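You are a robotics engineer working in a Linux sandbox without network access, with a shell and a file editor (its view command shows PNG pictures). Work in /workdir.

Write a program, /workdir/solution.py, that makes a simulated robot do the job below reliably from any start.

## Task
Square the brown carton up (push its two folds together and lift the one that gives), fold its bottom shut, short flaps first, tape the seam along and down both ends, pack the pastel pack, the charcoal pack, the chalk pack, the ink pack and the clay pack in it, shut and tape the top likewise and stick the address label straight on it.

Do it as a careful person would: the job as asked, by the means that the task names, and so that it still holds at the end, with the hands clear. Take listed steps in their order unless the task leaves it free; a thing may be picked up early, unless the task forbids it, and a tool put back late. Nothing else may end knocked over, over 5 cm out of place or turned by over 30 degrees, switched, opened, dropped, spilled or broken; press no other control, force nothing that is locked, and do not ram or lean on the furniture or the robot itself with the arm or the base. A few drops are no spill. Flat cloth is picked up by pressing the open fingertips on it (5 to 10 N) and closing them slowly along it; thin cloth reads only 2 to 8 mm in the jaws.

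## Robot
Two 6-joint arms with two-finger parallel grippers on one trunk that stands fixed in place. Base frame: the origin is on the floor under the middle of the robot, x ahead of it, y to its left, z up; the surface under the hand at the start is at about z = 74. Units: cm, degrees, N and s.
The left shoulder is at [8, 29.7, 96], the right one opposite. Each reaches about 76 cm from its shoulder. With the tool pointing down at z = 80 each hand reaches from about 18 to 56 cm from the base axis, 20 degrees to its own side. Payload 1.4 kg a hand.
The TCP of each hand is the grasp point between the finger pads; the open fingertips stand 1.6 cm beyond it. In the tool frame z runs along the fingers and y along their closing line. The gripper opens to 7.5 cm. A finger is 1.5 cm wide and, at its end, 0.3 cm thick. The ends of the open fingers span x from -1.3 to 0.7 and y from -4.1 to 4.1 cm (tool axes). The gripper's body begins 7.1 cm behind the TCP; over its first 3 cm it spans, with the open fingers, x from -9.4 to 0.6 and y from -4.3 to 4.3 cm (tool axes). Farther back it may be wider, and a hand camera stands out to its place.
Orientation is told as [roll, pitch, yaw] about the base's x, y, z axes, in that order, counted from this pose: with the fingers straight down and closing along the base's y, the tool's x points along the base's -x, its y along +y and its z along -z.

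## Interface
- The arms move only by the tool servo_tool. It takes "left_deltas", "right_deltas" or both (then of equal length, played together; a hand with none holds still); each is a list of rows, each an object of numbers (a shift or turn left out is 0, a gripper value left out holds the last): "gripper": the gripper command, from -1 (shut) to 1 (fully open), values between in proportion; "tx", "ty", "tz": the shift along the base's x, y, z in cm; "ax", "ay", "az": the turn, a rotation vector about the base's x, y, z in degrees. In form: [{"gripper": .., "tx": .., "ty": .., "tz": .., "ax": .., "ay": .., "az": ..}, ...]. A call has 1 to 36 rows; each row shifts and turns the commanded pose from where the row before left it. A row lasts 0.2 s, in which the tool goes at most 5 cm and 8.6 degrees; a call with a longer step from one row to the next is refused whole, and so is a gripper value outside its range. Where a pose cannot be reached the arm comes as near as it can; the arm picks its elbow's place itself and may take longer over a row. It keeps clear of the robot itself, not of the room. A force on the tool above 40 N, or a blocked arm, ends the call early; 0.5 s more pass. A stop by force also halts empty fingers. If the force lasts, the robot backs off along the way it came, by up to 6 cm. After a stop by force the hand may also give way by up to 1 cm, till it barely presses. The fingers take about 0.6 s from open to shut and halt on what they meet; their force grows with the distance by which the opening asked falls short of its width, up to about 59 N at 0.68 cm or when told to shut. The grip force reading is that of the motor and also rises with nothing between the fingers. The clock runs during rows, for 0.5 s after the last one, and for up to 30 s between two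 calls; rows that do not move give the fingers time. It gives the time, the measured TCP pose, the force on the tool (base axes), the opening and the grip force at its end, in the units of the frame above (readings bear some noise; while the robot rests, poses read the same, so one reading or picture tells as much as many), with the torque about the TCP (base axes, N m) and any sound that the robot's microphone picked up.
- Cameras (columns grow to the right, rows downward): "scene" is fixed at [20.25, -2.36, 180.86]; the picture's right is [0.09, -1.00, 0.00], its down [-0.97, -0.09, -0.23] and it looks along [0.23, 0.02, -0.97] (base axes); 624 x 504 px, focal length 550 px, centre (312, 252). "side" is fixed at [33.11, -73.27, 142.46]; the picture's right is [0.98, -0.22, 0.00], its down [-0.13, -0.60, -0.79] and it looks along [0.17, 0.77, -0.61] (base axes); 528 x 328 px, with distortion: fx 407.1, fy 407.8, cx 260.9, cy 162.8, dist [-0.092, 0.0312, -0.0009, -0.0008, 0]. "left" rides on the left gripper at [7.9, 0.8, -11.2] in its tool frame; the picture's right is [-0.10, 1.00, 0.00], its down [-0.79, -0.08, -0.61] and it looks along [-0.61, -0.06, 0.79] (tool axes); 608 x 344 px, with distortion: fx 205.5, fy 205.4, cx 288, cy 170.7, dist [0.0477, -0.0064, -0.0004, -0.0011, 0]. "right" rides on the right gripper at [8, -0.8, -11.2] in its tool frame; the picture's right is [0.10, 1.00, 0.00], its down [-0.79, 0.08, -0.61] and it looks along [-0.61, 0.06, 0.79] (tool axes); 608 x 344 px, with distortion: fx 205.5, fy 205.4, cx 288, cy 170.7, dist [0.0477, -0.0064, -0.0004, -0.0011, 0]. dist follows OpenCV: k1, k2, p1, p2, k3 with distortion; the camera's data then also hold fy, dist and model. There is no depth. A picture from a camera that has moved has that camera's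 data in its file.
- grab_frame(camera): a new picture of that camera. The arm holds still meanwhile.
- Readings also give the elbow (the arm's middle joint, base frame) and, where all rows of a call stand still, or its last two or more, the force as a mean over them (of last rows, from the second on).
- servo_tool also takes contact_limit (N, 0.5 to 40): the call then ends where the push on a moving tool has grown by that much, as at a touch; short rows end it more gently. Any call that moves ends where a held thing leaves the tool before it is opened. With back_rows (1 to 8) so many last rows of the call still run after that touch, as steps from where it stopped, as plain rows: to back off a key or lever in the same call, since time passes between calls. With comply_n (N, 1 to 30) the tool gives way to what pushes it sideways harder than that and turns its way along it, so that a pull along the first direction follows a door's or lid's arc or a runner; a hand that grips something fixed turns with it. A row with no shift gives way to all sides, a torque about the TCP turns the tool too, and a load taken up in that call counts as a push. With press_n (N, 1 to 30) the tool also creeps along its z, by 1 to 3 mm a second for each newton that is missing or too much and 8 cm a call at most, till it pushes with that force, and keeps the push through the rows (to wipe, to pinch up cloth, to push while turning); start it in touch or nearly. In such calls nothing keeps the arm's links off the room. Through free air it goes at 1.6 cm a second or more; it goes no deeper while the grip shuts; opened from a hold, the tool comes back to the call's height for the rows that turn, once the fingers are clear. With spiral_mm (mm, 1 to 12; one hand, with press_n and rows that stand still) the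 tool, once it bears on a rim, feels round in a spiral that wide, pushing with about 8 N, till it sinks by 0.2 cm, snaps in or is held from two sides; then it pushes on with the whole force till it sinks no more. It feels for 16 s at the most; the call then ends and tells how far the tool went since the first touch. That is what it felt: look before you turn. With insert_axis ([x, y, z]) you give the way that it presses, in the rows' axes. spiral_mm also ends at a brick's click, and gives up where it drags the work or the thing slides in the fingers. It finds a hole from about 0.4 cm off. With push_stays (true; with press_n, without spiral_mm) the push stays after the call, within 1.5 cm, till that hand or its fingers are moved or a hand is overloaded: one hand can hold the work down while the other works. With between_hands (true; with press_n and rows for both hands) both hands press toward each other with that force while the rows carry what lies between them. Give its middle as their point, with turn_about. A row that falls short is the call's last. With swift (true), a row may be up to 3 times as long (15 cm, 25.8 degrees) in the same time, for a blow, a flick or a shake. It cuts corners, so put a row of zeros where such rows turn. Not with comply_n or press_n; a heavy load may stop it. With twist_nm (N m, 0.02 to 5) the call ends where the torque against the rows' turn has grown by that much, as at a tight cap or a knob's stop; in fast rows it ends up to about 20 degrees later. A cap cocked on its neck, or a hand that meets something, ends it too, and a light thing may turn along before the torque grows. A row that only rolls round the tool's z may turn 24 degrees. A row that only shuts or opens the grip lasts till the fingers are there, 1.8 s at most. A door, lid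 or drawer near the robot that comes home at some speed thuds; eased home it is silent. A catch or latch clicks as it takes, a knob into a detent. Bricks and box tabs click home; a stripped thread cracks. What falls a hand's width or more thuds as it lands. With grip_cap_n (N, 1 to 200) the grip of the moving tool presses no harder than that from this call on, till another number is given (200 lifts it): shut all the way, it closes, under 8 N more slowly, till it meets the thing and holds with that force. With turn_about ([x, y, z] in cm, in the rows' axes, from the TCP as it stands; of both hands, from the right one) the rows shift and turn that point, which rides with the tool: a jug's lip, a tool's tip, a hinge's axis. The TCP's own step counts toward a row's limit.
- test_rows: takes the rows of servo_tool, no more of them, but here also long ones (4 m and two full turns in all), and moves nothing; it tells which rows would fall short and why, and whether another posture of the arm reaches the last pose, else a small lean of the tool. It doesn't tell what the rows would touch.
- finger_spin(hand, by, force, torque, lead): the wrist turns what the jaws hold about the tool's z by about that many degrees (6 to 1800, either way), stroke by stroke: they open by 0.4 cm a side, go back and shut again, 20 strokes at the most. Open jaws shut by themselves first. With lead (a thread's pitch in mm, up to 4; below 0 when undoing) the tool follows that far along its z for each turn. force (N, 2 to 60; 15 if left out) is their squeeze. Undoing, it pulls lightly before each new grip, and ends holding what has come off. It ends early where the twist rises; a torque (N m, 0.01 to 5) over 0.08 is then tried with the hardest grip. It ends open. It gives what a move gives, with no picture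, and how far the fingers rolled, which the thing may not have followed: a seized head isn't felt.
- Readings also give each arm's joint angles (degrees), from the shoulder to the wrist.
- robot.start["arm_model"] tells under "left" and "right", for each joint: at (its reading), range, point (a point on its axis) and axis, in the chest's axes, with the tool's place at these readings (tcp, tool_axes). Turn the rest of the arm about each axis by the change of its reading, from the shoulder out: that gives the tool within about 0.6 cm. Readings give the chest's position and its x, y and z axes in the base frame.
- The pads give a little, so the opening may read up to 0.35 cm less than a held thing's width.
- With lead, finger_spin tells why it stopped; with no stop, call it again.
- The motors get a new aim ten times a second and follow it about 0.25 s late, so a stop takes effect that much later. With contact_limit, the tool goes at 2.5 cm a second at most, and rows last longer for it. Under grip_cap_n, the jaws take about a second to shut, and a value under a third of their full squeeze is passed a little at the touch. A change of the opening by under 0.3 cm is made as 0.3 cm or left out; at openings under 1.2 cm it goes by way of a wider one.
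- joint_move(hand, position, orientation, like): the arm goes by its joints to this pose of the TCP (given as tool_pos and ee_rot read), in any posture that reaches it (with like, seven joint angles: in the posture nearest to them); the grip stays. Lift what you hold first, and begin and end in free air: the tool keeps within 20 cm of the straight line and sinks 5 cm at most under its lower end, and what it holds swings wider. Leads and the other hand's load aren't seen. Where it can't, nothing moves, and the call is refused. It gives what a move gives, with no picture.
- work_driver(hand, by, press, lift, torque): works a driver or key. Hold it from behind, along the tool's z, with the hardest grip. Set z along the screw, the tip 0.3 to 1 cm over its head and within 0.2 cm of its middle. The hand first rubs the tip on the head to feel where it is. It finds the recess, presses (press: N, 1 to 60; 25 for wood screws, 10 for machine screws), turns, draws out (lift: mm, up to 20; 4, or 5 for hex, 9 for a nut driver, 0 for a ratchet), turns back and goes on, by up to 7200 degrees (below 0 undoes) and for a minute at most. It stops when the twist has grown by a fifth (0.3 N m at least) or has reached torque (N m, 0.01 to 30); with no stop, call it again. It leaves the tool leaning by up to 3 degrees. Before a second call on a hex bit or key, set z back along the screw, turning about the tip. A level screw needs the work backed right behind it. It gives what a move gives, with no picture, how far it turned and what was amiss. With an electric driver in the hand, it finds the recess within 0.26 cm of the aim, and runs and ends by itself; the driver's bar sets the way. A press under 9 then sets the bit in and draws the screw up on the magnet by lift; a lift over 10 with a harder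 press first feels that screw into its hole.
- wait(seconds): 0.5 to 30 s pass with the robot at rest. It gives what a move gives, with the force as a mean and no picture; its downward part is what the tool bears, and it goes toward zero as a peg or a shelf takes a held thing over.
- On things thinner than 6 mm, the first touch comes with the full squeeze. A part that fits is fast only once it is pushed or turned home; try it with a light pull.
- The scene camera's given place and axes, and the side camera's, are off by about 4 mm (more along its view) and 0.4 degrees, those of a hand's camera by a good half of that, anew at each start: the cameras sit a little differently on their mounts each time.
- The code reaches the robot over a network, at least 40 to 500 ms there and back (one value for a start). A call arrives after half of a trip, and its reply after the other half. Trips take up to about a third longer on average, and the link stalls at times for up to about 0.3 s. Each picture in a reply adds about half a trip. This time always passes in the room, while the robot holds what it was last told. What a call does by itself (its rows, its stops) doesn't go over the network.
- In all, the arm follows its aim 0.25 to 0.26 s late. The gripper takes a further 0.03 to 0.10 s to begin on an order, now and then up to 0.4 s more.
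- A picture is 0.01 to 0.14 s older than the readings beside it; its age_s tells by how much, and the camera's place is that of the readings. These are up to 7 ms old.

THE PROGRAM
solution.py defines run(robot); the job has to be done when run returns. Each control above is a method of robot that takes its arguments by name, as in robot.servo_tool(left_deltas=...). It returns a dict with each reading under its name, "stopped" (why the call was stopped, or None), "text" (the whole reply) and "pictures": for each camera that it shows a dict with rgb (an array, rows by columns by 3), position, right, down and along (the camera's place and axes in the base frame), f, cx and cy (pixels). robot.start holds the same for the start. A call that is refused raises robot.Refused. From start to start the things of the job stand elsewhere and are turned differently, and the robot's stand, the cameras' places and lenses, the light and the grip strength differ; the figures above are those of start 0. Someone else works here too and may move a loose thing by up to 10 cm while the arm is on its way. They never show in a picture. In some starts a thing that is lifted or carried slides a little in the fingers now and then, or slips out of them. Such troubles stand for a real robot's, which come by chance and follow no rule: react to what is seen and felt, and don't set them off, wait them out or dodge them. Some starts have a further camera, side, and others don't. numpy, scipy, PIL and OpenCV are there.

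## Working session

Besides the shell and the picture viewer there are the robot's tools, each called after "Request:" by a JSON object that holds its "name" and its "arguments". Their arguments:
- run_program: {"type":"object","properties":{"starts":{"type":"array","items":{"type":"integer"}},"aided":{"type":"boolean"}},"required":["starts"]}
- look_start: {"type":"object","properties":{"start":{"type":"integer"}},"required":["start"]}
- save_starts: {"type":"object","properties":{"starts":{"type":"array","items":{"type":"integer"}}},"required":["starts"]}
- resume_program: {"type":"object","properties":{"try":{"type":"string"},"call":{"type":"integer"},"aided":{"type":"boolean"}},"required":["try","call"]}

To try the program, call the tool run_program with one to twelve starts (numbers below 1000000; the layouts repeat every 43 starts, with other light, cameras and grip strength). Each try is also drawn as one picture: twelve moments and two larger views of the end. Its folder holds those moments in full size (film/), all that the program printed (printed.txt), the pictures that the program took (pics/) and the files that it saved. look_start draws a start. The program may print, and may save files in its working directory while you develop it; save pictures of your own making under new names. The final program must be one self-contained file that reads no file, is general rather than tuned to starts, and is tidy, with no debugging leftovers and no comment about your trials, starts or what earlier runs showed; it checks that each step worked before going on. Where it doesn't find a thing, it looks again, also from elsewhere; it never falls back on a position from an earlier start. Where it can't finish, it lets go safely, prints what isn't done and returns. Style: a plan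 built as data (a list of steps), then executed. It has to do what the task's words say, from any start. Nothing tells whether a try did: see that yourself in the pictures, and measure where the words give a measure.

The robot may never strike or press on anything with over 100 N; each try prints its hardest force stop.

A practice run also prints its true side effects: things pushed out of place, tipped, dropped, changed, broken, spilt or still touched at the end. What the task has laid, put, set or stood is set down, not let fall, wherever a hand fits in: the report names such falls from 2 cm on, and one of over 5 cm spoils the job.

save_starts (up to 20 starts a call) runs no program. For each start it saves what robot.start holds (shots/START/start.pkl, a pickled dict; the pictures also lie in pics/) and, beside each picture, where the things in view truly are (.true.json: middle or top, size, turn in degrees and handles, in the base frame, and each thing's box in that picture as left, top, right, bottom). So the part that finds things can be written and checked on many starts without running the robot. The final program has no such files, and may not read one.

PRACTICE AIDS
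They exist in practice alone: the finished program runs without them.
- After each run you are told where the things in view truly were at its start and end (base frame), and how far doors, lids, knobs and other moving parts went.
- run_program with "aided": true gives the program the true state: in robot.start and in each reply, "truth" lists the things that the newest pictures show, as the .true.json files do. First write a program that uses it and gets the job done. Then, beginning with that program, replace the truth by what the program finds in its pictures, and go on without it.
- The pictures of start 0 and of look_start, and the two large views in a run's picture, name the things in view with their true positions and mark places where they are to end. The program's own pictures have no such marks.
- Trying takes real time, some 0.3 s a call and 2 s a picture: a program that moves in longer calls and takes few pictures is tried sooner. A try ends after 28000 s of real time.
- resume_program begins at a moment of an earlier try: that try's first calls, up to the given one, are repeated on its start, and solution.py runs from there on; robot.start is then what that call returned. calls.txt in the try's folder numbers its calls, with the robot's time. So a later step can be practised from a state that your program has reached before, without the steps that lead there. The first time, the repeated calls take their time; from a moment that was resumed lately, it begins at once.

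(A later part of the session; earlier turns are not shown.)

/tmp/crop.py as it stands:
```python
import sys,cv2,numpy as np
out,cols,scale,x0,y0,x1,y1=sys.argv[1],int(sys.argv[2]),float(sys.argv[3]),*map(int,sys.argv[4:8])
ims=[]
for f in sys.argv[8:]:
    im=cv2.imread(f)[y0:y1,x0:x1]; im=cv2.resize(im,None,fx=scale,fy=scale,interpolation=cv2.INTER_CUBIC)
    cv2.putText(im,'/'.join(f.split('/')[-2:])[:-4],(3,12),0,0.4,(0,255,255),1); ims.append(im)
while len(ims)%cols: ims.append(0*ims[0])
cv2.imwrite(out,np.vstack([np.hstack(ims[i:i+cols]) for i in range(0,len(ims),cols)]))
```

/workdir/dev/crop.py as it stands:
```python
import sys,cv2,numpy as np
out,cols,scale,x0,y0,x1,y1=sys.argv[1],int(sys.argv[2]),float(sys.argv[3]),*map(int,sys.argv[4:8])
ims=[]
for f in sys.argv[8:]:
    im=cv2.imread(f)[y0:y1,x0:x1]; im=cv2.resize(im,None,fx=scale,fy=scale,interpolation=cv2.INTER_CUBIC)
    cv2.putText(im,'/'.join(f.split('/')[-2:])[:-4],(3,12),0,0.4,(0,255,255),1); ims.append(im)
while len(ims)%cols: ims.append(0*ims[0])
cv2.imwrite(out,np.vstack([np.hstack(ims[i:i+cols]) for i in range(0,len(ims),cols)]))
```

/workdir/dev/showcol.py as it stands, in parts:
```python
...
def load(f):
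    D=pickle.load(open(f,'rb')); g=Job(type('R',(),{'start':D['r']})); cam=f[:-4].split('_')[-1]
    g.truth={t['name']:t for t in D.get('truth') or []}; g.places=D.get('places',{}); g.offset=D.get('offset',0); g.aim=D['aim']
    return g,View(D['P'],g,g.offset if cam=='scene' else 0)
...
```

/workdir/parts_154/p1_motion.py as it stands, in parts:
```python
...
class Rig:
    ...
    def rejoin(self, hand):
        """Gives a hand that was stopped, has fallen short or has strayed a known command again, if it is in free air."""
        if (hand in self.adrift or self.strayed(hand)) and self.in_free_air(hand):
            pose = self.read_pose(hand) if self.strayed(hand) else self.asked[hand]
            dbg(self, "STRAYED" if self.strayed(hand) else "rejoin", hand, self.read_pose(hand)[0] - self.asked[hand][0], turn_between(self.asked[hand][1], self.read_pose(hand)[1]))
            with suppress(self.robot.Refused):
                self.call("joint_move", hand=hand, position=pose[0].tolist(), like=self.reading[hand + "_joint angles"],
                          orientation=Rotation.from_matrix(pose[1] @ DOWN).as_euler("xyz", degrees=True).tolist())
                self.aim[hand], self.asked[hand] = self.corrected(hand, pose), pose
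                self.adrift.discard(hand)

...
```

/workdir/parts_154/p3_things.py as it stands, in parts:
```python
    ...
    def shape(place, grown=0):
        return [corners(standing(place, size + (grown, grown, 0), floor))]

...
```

View /workdir/runs/154_start42/film.png

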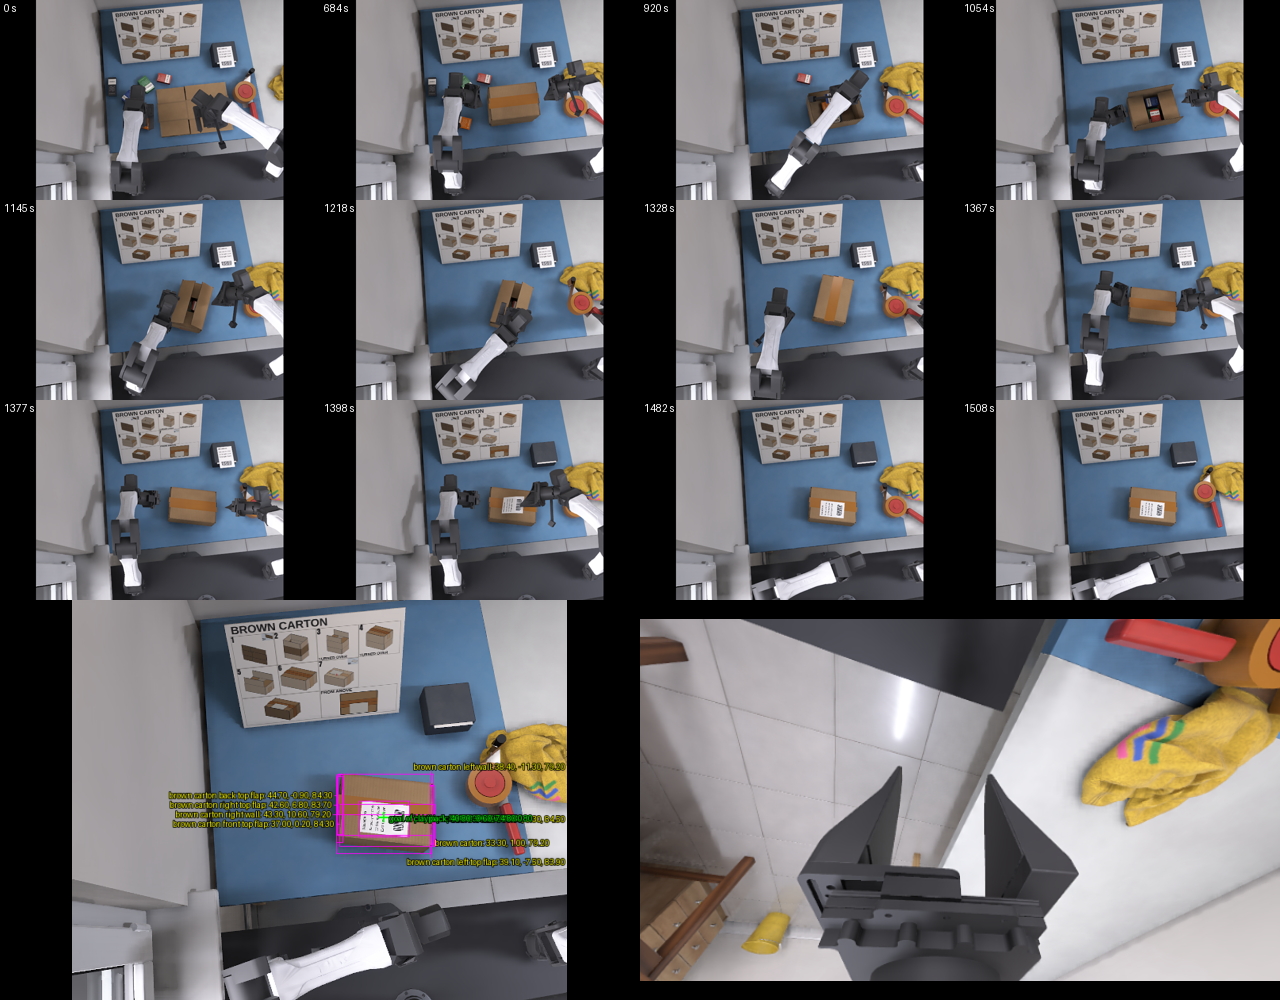

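```bash
cd /workdir; cat dev/seq.py; cat parts/p7_tape.py
```

```text
"""seq.py run : left,right,scene picture triples (tape checks)"""
import sys,glob,os
P=sorted(glob.glob('/workdir/runs/%s/pics/*.png'%sys.argv[1]),key=lambda p:int(os.path.basename(p).split('_')[0]))
c=[os.path.basename(p)[:-4].split('_')[1] for p in P]
for i in range(len(P)-2):
    if c[i:i+3]==['left','right','scene'] and i>10: print(*P[i:i+3],end=' ')


# ---------------------------------------------------------------- the tape gun; a grasp is the hand's pose in the gun's axes

def handle_grasp(side, along, deep, pitch, spin):
    """A grasp from a side of the handle, given as an angle round it from its top."""
    return compose((0 * Z, turn(X, side)), (vec(along, 0, -deep), turn(Y, pitch) @ turn(Z, spin) @ DOWN))


def grasp_side(grasp):
    _, y, z = grasp[1][:, 2]
    return round(heading(vec(-z, y)) / 90) % 4 * 90


PLAIN, REVERSED = handle_grasp(0, 1.5, 0.8, 0, 0), handle_grasp(0, 5, 0.8, -25, 180)
# For a grasp from each side, the pitch and roll with which the gun is let go: it comes to lie flat, or from upside down to stand on edge.
LAID = {0: (0, 0), 90: (0, -18), 180: (-6, -96), 270: (0, 18)}
CLEARING = -28  # how far to the side the table is free, between the carton and the cloth
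HANGING = -0.8  # how far across the roller commonly is from where the joints put it
LEG_CONTRAST, SEAM_CONTRAST = 0.14, 0.07
GUN_BALLS = np.array([(*ROLL, 5.5), (23.3, -3, 1.3, 1.8), (23.3, -3, -1.3, 1.8), (19.5, 0, 0, 2.7)]
                     + [(x, 0, 0, 1.5) for x in (-5, -2, 1, 4)])


def gun_grip(place, grasp, up=0):
    return shifted(compose(gun_pose(place), grasp), up * Z)


def drawn_off(pose, by):
    """The pose moved upwards as far as that is square to its closing line."""
    closing = pose[1][:, 1]
    return shifted(pose, by * unit(Z - closing[2] * closing))


def in_hand(grasp, points):
    return (points - grasp[0]) @ grasp[1]


def carrying(pose, grasp, weight=4.5, force=0 * Z):
    """The aim that makes up for the gun's weight and pushes its roller with a force."""
    loads = ((GUN_WEIGHT_AT, weight * Z), (ROLLER, force))
    q = sum(inverse("right", *pushing("right", pose, in_hand(grasp, spot), load))[0] for spot, load in loads) - inverse("right", *pose)[0]
    return forward("right", np.clip(q, JOINT_LOW + 1, JOINT_HIGH - 1))[:2]


def gun_room(job, place, grasp):
    return job.room("right", [drawn_off(gun_grip(place, grasp), by) for by in (0, 8)], 6, ("table", "gun"))


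def suits(job, place, grasp):
    joints, gap = gun_room(job, place, grasp)
    return len(place) == 3 and joints > 0 and gap > (0.5 if job.failures else -1)


def choose_grasp(job):
    """The grasp for the gun as it lies, if there is one."""
    def cost(way):
        side, along, deep, pitch, spin = way
        return abs(wrap(side)) / 40 + abs(along - 3) / 3 + 4 * (along > 2 and not spin) - 2.5 * deep + abs(pitch) / 30

    def strain(way):
        pose = gun_grip(place, handle_grasp(*way))
        joints, gap = job.room("right", [drawn_off(pose, by) for by in (0, 3, 7)], 7, ("gun handle", "cloth"))
        gap = min(gap, job.room("right", [pose], 5, ("gun handle", "cloth"))[1])
        return 0.3 * max(0, 12 - joints) + 4 * max(0, -gap) + 3 * abs(pose[1][2, 1]) if joints > 1 and gap > -0.7 else np.inf

    place = job.find("gun")
    for grasp in (PLAIN, REVERSED):
        if suits(job, place, grasp):
            return grasp
    sides = [side for side in LAID if (gun_pose(place)[1] @ turn(X, side))[2, 2] > 0.25]
    way = cheapest(product(sides, (0, 1.5, 3.5), (0.8, 0.3, -0.3), range(-60, 61, 15), (0, 180)), cost, strain)
    return way and handle_grasp(*way)


def drag_gun(job):
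    """Draws a gun whose handle the hand cannot get at towards the open, with the fingertips on its roll."""
    def poses(lean):
        return [placing(TIP, point, leaning(*lean)) for point in (top + 4 * Z, top, top + way)]

    def mark(lean):
        joints, gap = job.room("right", poses(lean), 0, ("gun",))
        return min(joints / 4, 2) + min(gap, 2) - lean[1] / 20

    point, rotation = gun_pose(job.places["gun"])
    top = point + rotation @ ROLL + 2.8 / max(abs(rotation[2, 2]), 0.53) * Z
    way = vec(job.work[0], CLEARING, top[2]) - top
    way *= min(1, 11 / norm(way))
    over, down, end = poses(max(product(range(-90, 91, 15), range(0, 43, 7), (-100, -50, 0, 50, 100)), key=mark))
    job.travel("right", over, width=0, hold=1)
    job.line("right", down, pushing("right", down, TIP, -9 * Z), pushing("right", end, TIP, 4 * unit(way) - 9 * Z), speed=1, hold=2)
    dbg(job, "dragged", top, job.pose("right")[0] - end[0], end[1][:, 2])
    job.line("right", job.pose("right"), shifted(job.pose("right"), 6 * Z), speed=1.5)
    job.note("gun", job.places["gun"] + np.r_[way, 0, 0, 0][:len(job.places["gun"])])


def take_gun(job, grasp):
    for _ in range(3):
        known = job.places["gun"]
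        job.travel("right", drawn_off(gun_grip(known, grasp), 6), width=6 if len(known) == 3 else 7, hold=2)
        for camera in ("right", "scene") if len(known) == 3 else ():
            if (place := find_gun(job.view(camera), known)) is not None:
                dbg(job, "seek", "gun", place)
                job.note("gun", place)
                break
        if norm(job.places["gun"][:2] - known[:2]) < 2.5:
            break
    pose = gun_grip(job.places["gun"], grasp)
    if margin("right", drawn_off(pose, 4), pose) < 0:
        pose = pose[0], gun_grip(known, grasp)[1]
    over = drawn_off(pose, 4)
    job.line("right", over, hold=1)
    job.settle("right", over[0], 0.3, 1)
    job.shift("right", pose[0] - over[0], speed=1.5, hold=1)
    job.settle("right", pose[0], 0.25)
    job.grip("right", 0, grip_cap_n=200)
    dbg(job, "gun taken", job.width("right"), grasp[0], grasp[1][:, 2], grasp[1][:, 0], job.pose("right")[0] - pose[0], "truth")
    job.lost.add("gun")
    if not 1.7 < job.width("right") < 3.9:
        raise Failed("the fingers missed the gun's handle")
    job.forget("gun")
    job.places.setdefault("gun home", job.places["gun"][:3])
    job.grasp = grasp
    job.hold("right", "gun", np.c_[in_hand(grasp, GUN_BALLS[:, :3]), GUN_BALLS[:, 3]])
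    job.line("right", *[carrying(shifted(pose, up * Z), grasp) for up in (2.5, 7)], speed=1.5)
    dbg(job, "lifted", "gun")


def put_gun(job, place):
    job.travel("right", carrying(gun_grip(place, job.grasp, 7), job.grasp))
    job.line("right", carrying(gun_grip(place, job.grasp, 2.5), job.grasp), speed=1.5)
    job.line("right", gun_grip(place, job.grasp, 0.2), speed=0.6, hold=1)
    dbg(job, "gun down", vec(*place), job.pose("right")[0] - gun_grip(place, job.grasp)[0])
    job.grip("right", 6)
    job.hold("right", None)
    job.note("gun", place)
    job.line("right", drawn_off(gun_grip(place, job.grasp), 7))


def choose_gun_place(job):
    """A place beside the work where the gun lies turned so far that the hand can take it either way round."""
    def cost(place):
        centres = on(place, GUN_BALLS[:, :3], GUN_Z)
        gap = min((block_distance(job.solids[name], centres) - GUN_BALLS[:, 3]).min() for name in ("cloth", "feeder"))
        gap = min(gap, (norm(centres[:, :2] - job.work) - GUN_BALLS[:, 3]).min() - 16, centres[0, 0] - job.front - 4, place[0] - job.front,
                  *[(block_distance(solid, centres) - GUN_BALLS[:, 3]).min() - 2.5 for solid in in_the_way])
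        return 0.1 * norm((place - job.places["gun"][:3]) * (1, 1, 0.3)) + 3 * max(0, 3 - gap)

    def strain(place):
        rooms = [gun_room(job, place, grasp) for grasp in (PLAIN, REVERSED)]
        return sum(0.5 * max(0, 14 - joints) + 3 * max(0, 1.5 - gap) for joints, gap in rooms)

    flat = choose_flat_place(job, "gun")
    in_the_way = (job.solids["carton"], standing(flat, (37.5, 25, 1.2)), standing(flat, (41, 14, 6)),
                  block(lying_spot(job) - 6 * Y, (12.5, 12, 16)))
    return cheapest([vec(x, y, yaw) for x in range(20, 54, 2) for y in range(-52, -24, 2) for yaw in range(25, 95, 7)], cost, strain)


def choose_lay_place(job):
    """Where the gun in the hand can be let go: at its rest, or else on the way there."""
    def cost(place):
        centres = on(place, np.vstack([GUN_BALLS[:, :3], GUN_BALLS[:, :3] * (1, -1, 1)]), GUN_Z)
        gap = min((block_distance(solid, centres) - np.tile(GUN_BALLS[:, 3], 2)).min()
                  for name, solid in job.solids.items() if name != "table")
        gap = min(gap, centres[:, 0].min() - job.front - 2)
        reach = norm(place[:2] - arm_base("right")[:2])
        return 0.2 * abs(centres[:, 1] - CLEARING).max() + 2 * max(0, 3 - gap) + max(0, abs(reach - 35) - 9)

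    def strain(place):
        pose = gun_grip(place, job.grasp)
        joints, gap = job.room("right", [pose, drawn_off(pose, 7), carrying(shifted(pose, 7 * Z), job.grasp)], 6, ("table",))
        centres, radii = arm_balls("right", inverse("right", *pose)[0], hand_balls(3))
        lowest = (centres[:, 2] - radii).min()
        return 0.5 * max(0, 10 - joints) + 30 * (joints < 1) + 3 * max(0, 1.5 - gap) + 5 * max(0, TABLE + 0.5 - lowest)

    rest, attitude = job.places["gun rest"], LAID[grasp_side(job.grasp)]
    if not any(attitude) and gun_room(job, rest, job.grasp)[0] > 0:
        return rest
    rise = -gun_over_table((0, 0, 0, 0, *attitude))
    spots = product(range(24, 57, 4), range(-50, -17, 4), range(0, 360, 15))
    return cheapest([vec(*spot, rise, *attitude) for spot in spots], cost, strain)


def rest_gun(job):
    """Lays the gun at its rest. One that has fallen is taken as it lies and laid down better, as often as that takes."""
    for _ in range(6):
        if not job.held["right"] and (grasp := choose_grasp(job)):
            take_gun(job, grasp)
        if job.held["right"]:
            put_gun(job, choose_lay_place(job))
        else:
            drag_gun(job)
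        if job.places["gun"] is job.places["gun rest"]:
            return
        job.park("right")
    raise Failed("the gun does not come to lie flat")


def fetch_gun(job, grasp):
    if not suits(job, job.find("gun"), grasp):
        rest_gun(job)
    take_gun(job, grasp)


def turn_gun(job):
    """Lays the gun so that the hand can take it the way that taping needs."""
    job.places["gun rest"] = choose_gun_place(job)
    rest_gun(job)


def return_gun(job):
    home = job.places["gun home"]
    fetch_gun(job, PLAIN)
    put_gun(job, home)
    job.park("right")
    place = job.find("gun")
    if len(place) > 3 or norm(place[:2] - home[:2]) > 3 or abs(wrap(place[2] - home[2])) > 15:
        raise Failed("the gun is not back at its place")


def seam_pose(job, up, s=7.8):
    along = axes(job.places["carton"])[0]
    return placing(FACE, at_height(job.places["carton"], job.crease + LID + up) + s * along, frame(-sin(40) * along - cos(40) * Z, along))


def hold_seam(job):
    """Presses both long flaps flat with the open fingers of the left hand."""
    for _ in range(3):
        job.travel("left", seam_pose(job, 8), width=OPEN, hold=1)
        if not job.moved("carton"):
            break
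    if astray(job.places["carton"][:3], vec(*job.work, TAPING_YAW)) > 2.2:
        raise Failed("the carton has been moved")
    job.line("left", seam_pose(job, 4.5), hold=1)
    job.settle("left", seam_pose(job, 4.5)[0])
    correction, force = 0 * Z, 10 if job.flaps["near"] == 90 else 17
    for up, share, width in ((3, 0.3, OPEN), (2, 0.55, OPEN), (1, 0.77, OPEN), (0.3, 1, OPEN), (0, 1, 6.2), (0, 1, 5)):
        job.line("left", pushing("left", shifted(seam_pose(job, up), correction), FACE, -share * force * Z), width=width, speed=1)
        error = job.pose("left")[0] - seam_pose(job, up)[0]
        correction -= 0.6 * error * (1, 1, 0)
        dbg(job, "seam", error @ np.array([*axes(job.places["carton"]), Z]).T, "truth")
        if norm(error[:2]) > 3 or up + error[2] < -1.5:
            raise Failed("the fingers slid off the long flaps")
    gap = on(job.places["carton"], [(s, b, LID) for s in (-3.4, 0) for b in (-4.5, 4.5)], job.crease)
    inside, count = job.view().share([gap], "mat", "green", "blue", "red")
    dbg(job, "lid", 100 * inside, count)
    if error[2] > 1.5 or count > 200 and inside > 0.15:
        raise Failed("a long flap stayed open", back=2)


def find_held_gun(view, gun, along, across):
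    """How far across the roller is seen from where a pose of the gun puts it.

    Under its weight the gun swings about a point over its handle.
    """
    def pose(values):
        pivot, swing = gun[0] - 13 * gun[1][:, 0], turn(np.cross(gun[1][:, 0], across), np.degrees((values[1] - 0.6) / (ROLLER[0] + 13)))
        return placing(-13 * X, pivot + values[0] * along + 0.6 * across - 0.45 * Z, swing @ gun[1])

    def cost(values):
        paints, marks = gun_marks(view, pose(values))
        return 10 * values[0] ** 2 + 3 * (values[1] - HANGING) ** 2 - marks[paints != STEEL].sum()

    best = descend(cost, product((-1, 0, 1), (-3, -1, 1)), (1, 1))
    paints, marks = gun_marks(view, pose(best))
    return best[1] if np.sum(paints == TAPE) > 250 and np.mean(marks[paints == TAPE] > 0) > 0.6 else None


class Roller:
    """Guides the gun's roller in the plane of the seam: s along it from the carton's middle, up from the lid.

    The gun's weight makes it hang towards the robot: by the lag, which the joints read, and by an offset, which they do not.
    """

    def __init__(self, job):
        self.job, self.lag, self.offset = job, 0, HANGING
        self.origin = at_height(job.places["carton"], job.crease + LID)
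        self.along, self.across = axes(job.places["carton"])

    def sight(self, trust):
        """Looks how far to the side the gun hangs in the hand."""
        seen = find_held_gun(self.job.view(), compose(self.job.pose("right"), undo(REVERSED)), self.along, self.across)
        dbg(self.job, "sight", seen, self.offset)
        if seen is not None:
            self.offset += trust * (np.clip(seen, -3.5, 2) - self.offset)

    def aim(self, s, up, tilt, ahead=0, lift=0):
        """The hand's aim; the gun is held a little steeper where the wrist would meet the robot's body."""
        point = self.origin + s * self.along + up * Z + (0.6 * self.lag - self.offset) * self.across
        for steep in range(0, 9):
            gun = placing(ROLLER, point, frame(-self.across, -cos(tilt + steep) * self.along - sin(tilt + steep) * Z))
            aim = carrying(compose(gun, REVERSED), REVERSED, 2.5, ahead * self.along + lift * Z)
            if body_gap("right", told("right", *aim, self.job.errors["right"]), hand_balls(2)) > 1.4:
                break
        return aim

    def go(self, *steps, speed=0.8):
        """Goes through steps of (s, up, the gun's tilt, force ahead, force up), and tells where the roller is."""
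        self.job.line("right", *[self.aim(*step) for step in steps], speed=speed, spin=4)
        at = self.job.spot("right", in_hand(REVERSED, ROLLER)) - self.origin
        dbg(self.job, "roller", vec(*steps[-1]), vec(at @ self.along, at[2], at @ self.across), self.lag, None, "roller")
        if abs(at @ self.along - steps[-1][0]) < 2:
            self.lag = np.clip(0.6 * self.lag - self.offset - at @ self.across, -4, 4)
        return at @ self.along, at[2]


def tape_up_first_end(job, roller):
    """Rolls up the far end wall and over its edge. Where no tape is heard to run, it starts again a little to one side."""
    job.travel("right", roller.aim(-17, 6, 45), hold=2)
    place = job.places["carton"]
    if not job.failures and job.moved("carton", 2.2):
        raise Failed("the carton has been moved")
    job.note("carton", place)
    roller.sight(0.9)
    roller.go((-16.5, 5, 60), (-15.5, 3.5, 76), speed=2)
    roller.go((-16, -2.5, 76), speed=2)
    roller.offset += 0.3 * (job.crease == UPRIGHT)
    low = -8.7 - roller.go((-15.7, -2.5, 76))[1]
    for roller.offset, last in zip(roller.offset + vec(0, -1.3, 1.3, 0), (False, False, False, True)):
        roller.go((-15.7, -2.5, 76), (-15.5, low, 76))
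        wall, up = roller.go((-12.6, low, 76, 3), (-12.6, low, 76, 7))
        job.sounds, roller.lag = "", roller.lag - 0.8
        for height in np.arange(up + 2, 8, 1.2):
            below_edge = len(job.sounds)
            s, up = roller.go((wall, height, np.interp(up, (-4, 0), (76, 71)), 6 if up < -1.5 else 4.5, 3))
            if s > wall + 1 or not last and up > -1.8 and "rip" not in job.sounds:
                break
        if s > wall + 1:
            break
    over_edge, roller.origin = len(job.sounds), roller.origin + np.clip(up - 2.2, 0, 4) * Z
    roller.origin += np.clip(roller.go((wall + 2, 1.7, 69), (wall + 2, 1.2, 69, 0, -6))[1] - 1.2, -1.5, 0) * Z
    roller.sight(0.5)
    for s in np.linspace(wall + 2, -4.6, 4)[1:]:
        if roller.go((s, 1.2, 69, 0.5, -7))[0] < s - 3:
            raise Failed("the roller did not get over the first edge")
    if "snap" in job.sounds[over_edge:] or "rip" not in job.sounds[below_edge:]:
        raise Failed("the tape does not run")


def anchor_pose(job, up, aside=4.2):
    return placing(TIP, on(job.places["carton"], (-3, -aside, 0.4 + up), job.crease + LID), leaning(268, 62, 0))


def tape_down_second_end(job, roller):
    job.line("left", seam_pose(job, 0.5, 9.3), seam_pose(job, 3, 11), seam_pose(job, 4, 15), speed=1.5)
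    job.shift("left", vec(3, 14, 0))
    for s in (-1, 2.5, 6):
        roller.go((s, 1.2, 60 - 2 * s, 0.5, -7))
        roller.sight(0.4)
    job.travel("left", anchor_pose(job, 3), width=3, hold=1)
    job.settle("left", anchor_pose(job, 3)[0], 0.3, 1)
    job.line("left", anchor_pose(job, 0), pushing("left", anchor_pose(job, 0), TIP, -18 * Z), speed=0.9)
    edge, level = roller.go((7, 1.2, 38, 0, -8))
    for goal in np.arange(7.8, 17, 0.8):
        s, up = roller.go((goal, 1.2, 38, 0, np.interp(edge, (8, 9.5), (-8, -5.5))))
        if up < level - 1:
            break
        if up > level - 0.4:
            edge = s
    for up in (-0.7, 0, 0.7):
        if roller.go((edge + 1.6, level + up, 38))[1] > level - 2.8:
            break
    for up, force in ((-2.1, 4), (-2.1, 9), (-3.5, 10), (-5.2, 10), (-6.8, 10)):
        if roller.go((edge + 0.9, level + up, 38, -force))[1] > level - 0.8:
            raise Failed("the roller slipped back over the edge")
    roller.go((edge + 0.9, -5.5, 55, -7))
    roller.go((edge + 2.5, -5, 57))
    dbg(job, "cut", "truth")
    job.line("left", anchor_pose(job, 0), anchor_pose(job, 3, 7.5), speed=2)
    dbg(job, "anchor off", "truth")
    job.travel("left", ASIDE)
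    dbg(job, "aside", "truth")
    roller.go((edge + 3, 7, 55), (edge - 2, 11, 52), speed=2)
    dbg(job, "gun off", "truth")


def tape(job):
    if "gun" in job.lost or len(job.places["gun"]) > 3:
        rest_gun(job)
    steer(job, TAPING_YAW + 2)
    fetch_gun(job, REVERSED)
    job.find("carton")
    hold_seam(job)
    flaps, job.flaps = job.flaps, dict.fromkeys(FLAPS, 90)
    job.note("carton", job.places["carton"])
    job.moved("carton")
    roller = Roller(job)
    try:
        tape_up_first_end(job, roller)
    except Failed:
        job.flaps = flaps
        raise
    tape_down_second_end(job, roller)


def contrast(view, centre, along, across):
    """How much more orange, and how much glossier, a spot is than the card on both sides of it."""
    tones = [view.tone(centre + aside * across, along, across) for aside in (0, -5, 5)]
    red, _, blue = tones[0] - (tones[1] + tones[2]) / 2
    return red - blue, red


def tape_leg(job, hand):
    """The contrasts down a hand's end of the carton, seen with that hand's camera."""
    place = job.places["carton"]
    along, across = axes(place)
    view, edge = end_view(job, hand, job.crease + 2, 56, 4), at_height(place, job.crease + LID) + SIDE[hand] * HALF_LONG * along
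    dbg(job, hand, vec(*[100 * max(contrast(view, edge - down * Z, Z, across)) for down in range(1, 10)]).round())
    return vec(*[contrast(view, edge - down * Z, Z, across) for down in (1.5, 2.6, 3.7)])


def check_tape(job, yaw):
    """Turns the carton to the hands, and looks down both its ends and along the seam."""
    steer(job, yaw)
    bare = {f"{hand} end": tape_leg(job, hand).max(1) < LEG_CONTRAST for hand in SIDE}
    view, (along, across), top = job.view(), axes(job.places["carton"]), at_height(job.places["carton"], job.crease + LID)
    bare["seam"] = np.max([contrast(view, top + s * along, along, across) for s in range(-9, 10, 2)], 1) < SEAM_CONTRAST
    dbg(job, "tape", 100 * np.max([contrast(view, top + s * along, along, across) for s in range(-9, 10, 2)], 1))
    if bare["seam"].sum() > 6:
        job.flaps.update(near=53, far=53)
    for name, spots in bare.items():
        if spots.any():
            raise Failed(f"the tape does not cover the {name}", back=2)
```

```bash
cd /workdir; ls runs/154_start42/pics/*.png | sed 's/.*\///' | tr '\n' ' '; echo; grep grab runs/154_start42/calls.txt | sed -n 30,75p | tr '\n' ';'
```

```text
000_left.png 000_right.png 000_scene.png 000_side.png 004_scene.png 007_left.png 009_left.png 012_left.png 014_left.png 017_left.png 019_left.png 022_left.png 024_left.png 027_scene.png 029_right.png 032_right.png 034_right.png 037_right.png 039_right.png 042_right.png 044_right.png 047_right.png 049_scene.png 050_scene.png 052_right.png 066_scene.png 070_scene.png 086_scene.png 113_scene.png 115_scene.png 123_scene.png 124_scene.png 126_scene.png 170_scene.png 173_scene.png 179_scene.png 181_scene.png 183_scene.png 199_scene.png 201_scene.png 219_scene.png 220_scene.png 223_scene.png 225_right.png 233_scene.png 235_scene.png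 245_scene.png 246_scene.png 256_scene.png 270_scene.png 285_scene.png 287_right.png 301_scene.png 302_scene.png 304_scene.png 306_right.png 313_scene.png 315_scene.png 324_scene.png 325_scene.png 327_scene.png 341_scene.png 348_scene.png 350_scene.png 352_scene.png 382_scene.png 385_scene.png 391_scene.png 393_scene.png 396_scene.png 402_scene.png 404_scene.png 406_left.png 408_right.png 409_scene.png 410_scene.png 413_scene.png 425_scene.png 427_left.png 429_right.png 430_scene.png 431_scene.png 433_left.png 437_left.png 440_scene.png 441_left.png 453_scene.png 454_scene.png 455_scene.png 456_scene.png 458_left.png 460_scene.png 467_left.png 469_left.png 476_left.png 479_scene.png 480_left.png 492_scene.png 493_scene.png 494_scene.png 495_scene.png 497_left.png 499_left.png 506_left.png 509_scene.png 521_scene.png 522_scene.png 523_scene.png 524_scene.png 527_scene.png 529_left.png 534_left.png 537_scene.png 538_left.png 550_scene.png 551_scene.png 552_scene.png 553_scene.png 555_left.png 562_left.png 565_scene.png 576_scene.png 577_scene.png 578_scene.png 580_scene.png 620_scene.png 623_scene.png 629_scene.png 631_scene.png 634_scene.png 640_scene.png 642_scene.png 644_scene.png 646_scene.png 661_scene.png 663_scene.png 681_scene.png 682_scene.png 685_scene.png 687_right.png 699_scene.png 701_right.png 712_scene.png 713_scene.png 715_scene.png 717_right.png 724_scene.png 727_scene.png 737_scene.png 738_scene.png 740_scene.png 754_scene.png 761_scene.png 763_scene.png 765_scene.png 795_scene.png 798_scene.png 804_scene.png 806_scene.png 809_scene.png 815_scene.png 817_scene.png 819_left.png 821_right.png 822_scene.png 823_scene.png 824_scene.png 826_scene.png 834_scene.png 836_scene.png 841_scene.png 851_scene.png 852_scene.png 886_scene.png 887_scene.png 888_scene.png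 890_right.png 902_scene.png 
144 278.5 s grab_frame;147 283.9 s grab_frame;153 292.3 s grab_frame;155 295.3 s grab_frame;157 300.9 s grab_frame;172 328.8 s grab_frame;174 331.5 s grab_frame;191 356.9 s grab_frame;192 357.4 s grab_frame;195 365.1 s grab_frame;197 369.2 s grab_frame;205 379.5 s grab_frame;207 383.1 s grab_frame;217 394.3 s grab_frame;218 394.6 s grab_frame;228 415.4 s grab_frame;241 447.5 s grab_frame;255 481.2 s grab_frame;257 489.6 s grab_frame;270 512.9 s grab_frame;271 513.5 s grab_frame;273 517.0 s grab_frame;275 520.7 s grab_frame;282 529.7 s grab_frame;284 533.3 s grab_frame;293 544.1 s grab_frame;294 544.4 s grab_frame;296 552.5 s grab_frame;310 573.7 s grab_frame;317 585.0 s grab_frame;319 587.3 s grab_frame;321 589.7 s grab_frame;350 643.0 s grab_frame;353 654.7 s grab_frame;359 663.8 s grab_frame;361 666.5 s grab_frame;364 673.9 s grab_frame;370 681.4 s grab_frame;372 684.0 s grab_frame;374 687.4 s grab_frame;376 690.5 s grab_frame;377 690.7 s grab_frame;378 691.0 s grab_frame;381 697.7 s grab_frame;393 717.7 s grab_frame;395 721.4 s grab_frame;
```

```bash
cd /workdir; P=runs/154_start42/pics; python3 dev/crop.py v/m.png 5 0.95 324 90 624 400 $P/235_scene.png $P/246_scene.png $P/256_scene.png $P/270_scene.png $P/285_scene.png $P/301_scene.png $P/682_scene.png $P/699_scene.png $P/712_scene.png $P/902_scene.png; sed -n 217,272p runs/154_start42/calls.txt | tr '\n' ';'
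```

```text
217 394.3 s grab_frame;218 394.6 s grab_frame;219 401.5 s servo_tool;220 402.4 s servo_tool;221 404.0 s servo_tool;222 405.6 s servo_tool;223 407.2 s servo_tool;224 408.0 s joint_move;225 410.4 s servo_tool;226 411.2 s joint_move;227 415.3 s servo_tool;228 415.4 s grab_frame;229 420.5 s servo_tool;230 421.5 s servo_tool;231 422.5 s servo_tool;232 423.9 s servo_tool;233 425.7 s servo_tool;234 427.9 s servo_tool;235 433.1 s servo_tool;236 434.5 s servo_tool;237 436.6 s servo_tool;238 438.2 s servo_tool;239 439.4 s servo_tool;240 447.4 s servo_tool;241 447.5 s grab_frame;242 455.7 s servo_tool;243 456.7 s servo_tool;244 457.7 s servo_tool;245 459.1 s servo_tool;246 460.2 s servo_tool;247 462.0 s servo_tool;248 464.2 s servo_tool;249 468.7 s servo_tool;250 470.1 s servo_tool;251 472.1 s servo_tool;252 473.8 s servo_tool;253 475.0 s servo_tool;254 481.1 s servo_tool;255 481.2 s grab_frame;256 489.5 s servo_tool;257 489.6 s grab_frame;258 491.0 s servo_tool;259 492.1 s servo_tool;260 493.5 s servo_tool;261 494.5 s servo_tool;262 495.5 s servo_tool;263 497.1 s servo_tool;264 499.3 s servo_tool;265 506.4 s servo_tool;266 507.8 s servo_tool;267 510.0 s servo_tool;268 511.6 s servo_tool;269 512.8 s servo_tool;270 512.9 s grab_frame;271 513.5 s grab_frame;272 516.9 s servo_tool;
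```

View /workdir/v/m.png

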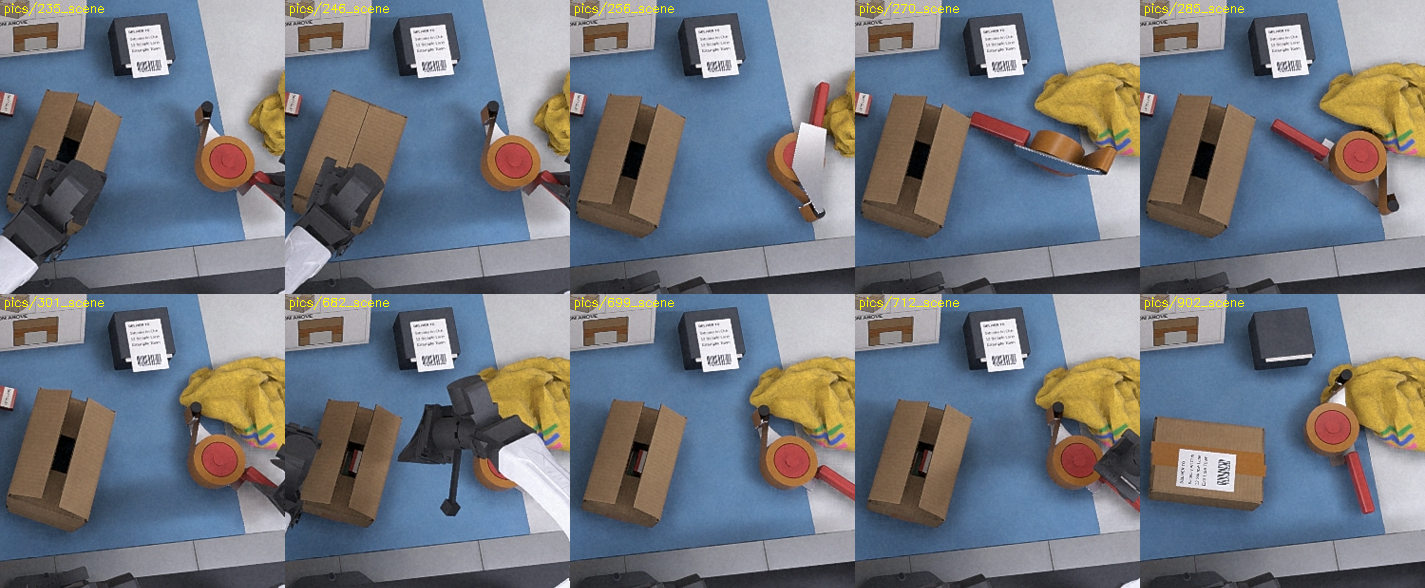

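```bash
cd /workdir; cat > dev/tapes.py <<'E'
import sys,subprocess,cv2,numpy as np,json
rows=[]
for s in sys.argv[2:]:
    F=subprocess.check_output(['python3','/workdir/dev/seq.py',s]).decode().split()
    T=[F[i:i+3] for i in range(0,len(F),3)]
    print(s,[t[0].split('/')[-1] for t in T])
    ims=[]
    for t in T:
        for f in t:
            im=cv2.imread(f)
            if 'scene' in f:
                J=json.load(open(f[:-4]+'.json')); d=np.array([41,0,84])-J['position']; z=d@J['along']; u=int(J['cx']+J['f']*(d@J['right'])/z); v=int(J['cy']+J['f']*(d@J['down'])/z); r=int(17*J['f']/z)
                im=cv2.copyMakeBorder(im,200,200,200,200,0)[v+200-r:v+200+r,u+200-r:u+200+r]
            else: im=im[20:300,148:428]
            im=cv2.resize(im,(124,124),interpolation=cv2.INTER_AREA); cv2.putText(im,s.split('start')[1]+':'+f.split('/')[-1][:5],(2,10),0,0.35,(0,255,255),1); ims.append(im)
    rows.append(np.hstack(ims))
W=max(r.shape[1] for r in rows)
cv2.imwrite(sys.argv[1],np.vstack([cv2.copyMakeBorder(r,0,2,0,W-r.shape[1],0) for r in rows]))
E
python3 dev/tapes.py v/m.png 154_start{141,142,143,144,145,146,147,148,149,40,41,42}
```

```text
154_start141 ['341_left.png', '362_left.png', '738_left.png', '884_left.png']
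154_start142 ['357_left.png', '378_left.png', '757_left.png']
154_start143 ['332_left.png', '471_left.png', '643_left.png', '664_left.png', '1035_left.png']
154_start144 ['332_left.png', '353_left.png', '736_left.png']
154_start145 ['354_left.png', '375_left.png', '769_left.png']
154_start146 ['360_left.png', '381_left.png', '748_left.png']
154_start147 ['353_left.png', '374_left.png', '755_left.png']
154_start148 ['336_left.png', '357_left.png', '740_left.png']
154_start149 ['343_left.png', '364_left.png', '774_left.png']
154_start40 ['394_left.png', '415_left.png', '778_left.png']
154_start41 ['425_left.png', '446_left.png', '911_left.png']
154_start42 ['406_left.png', '427_left.png', '819_left.png']
```

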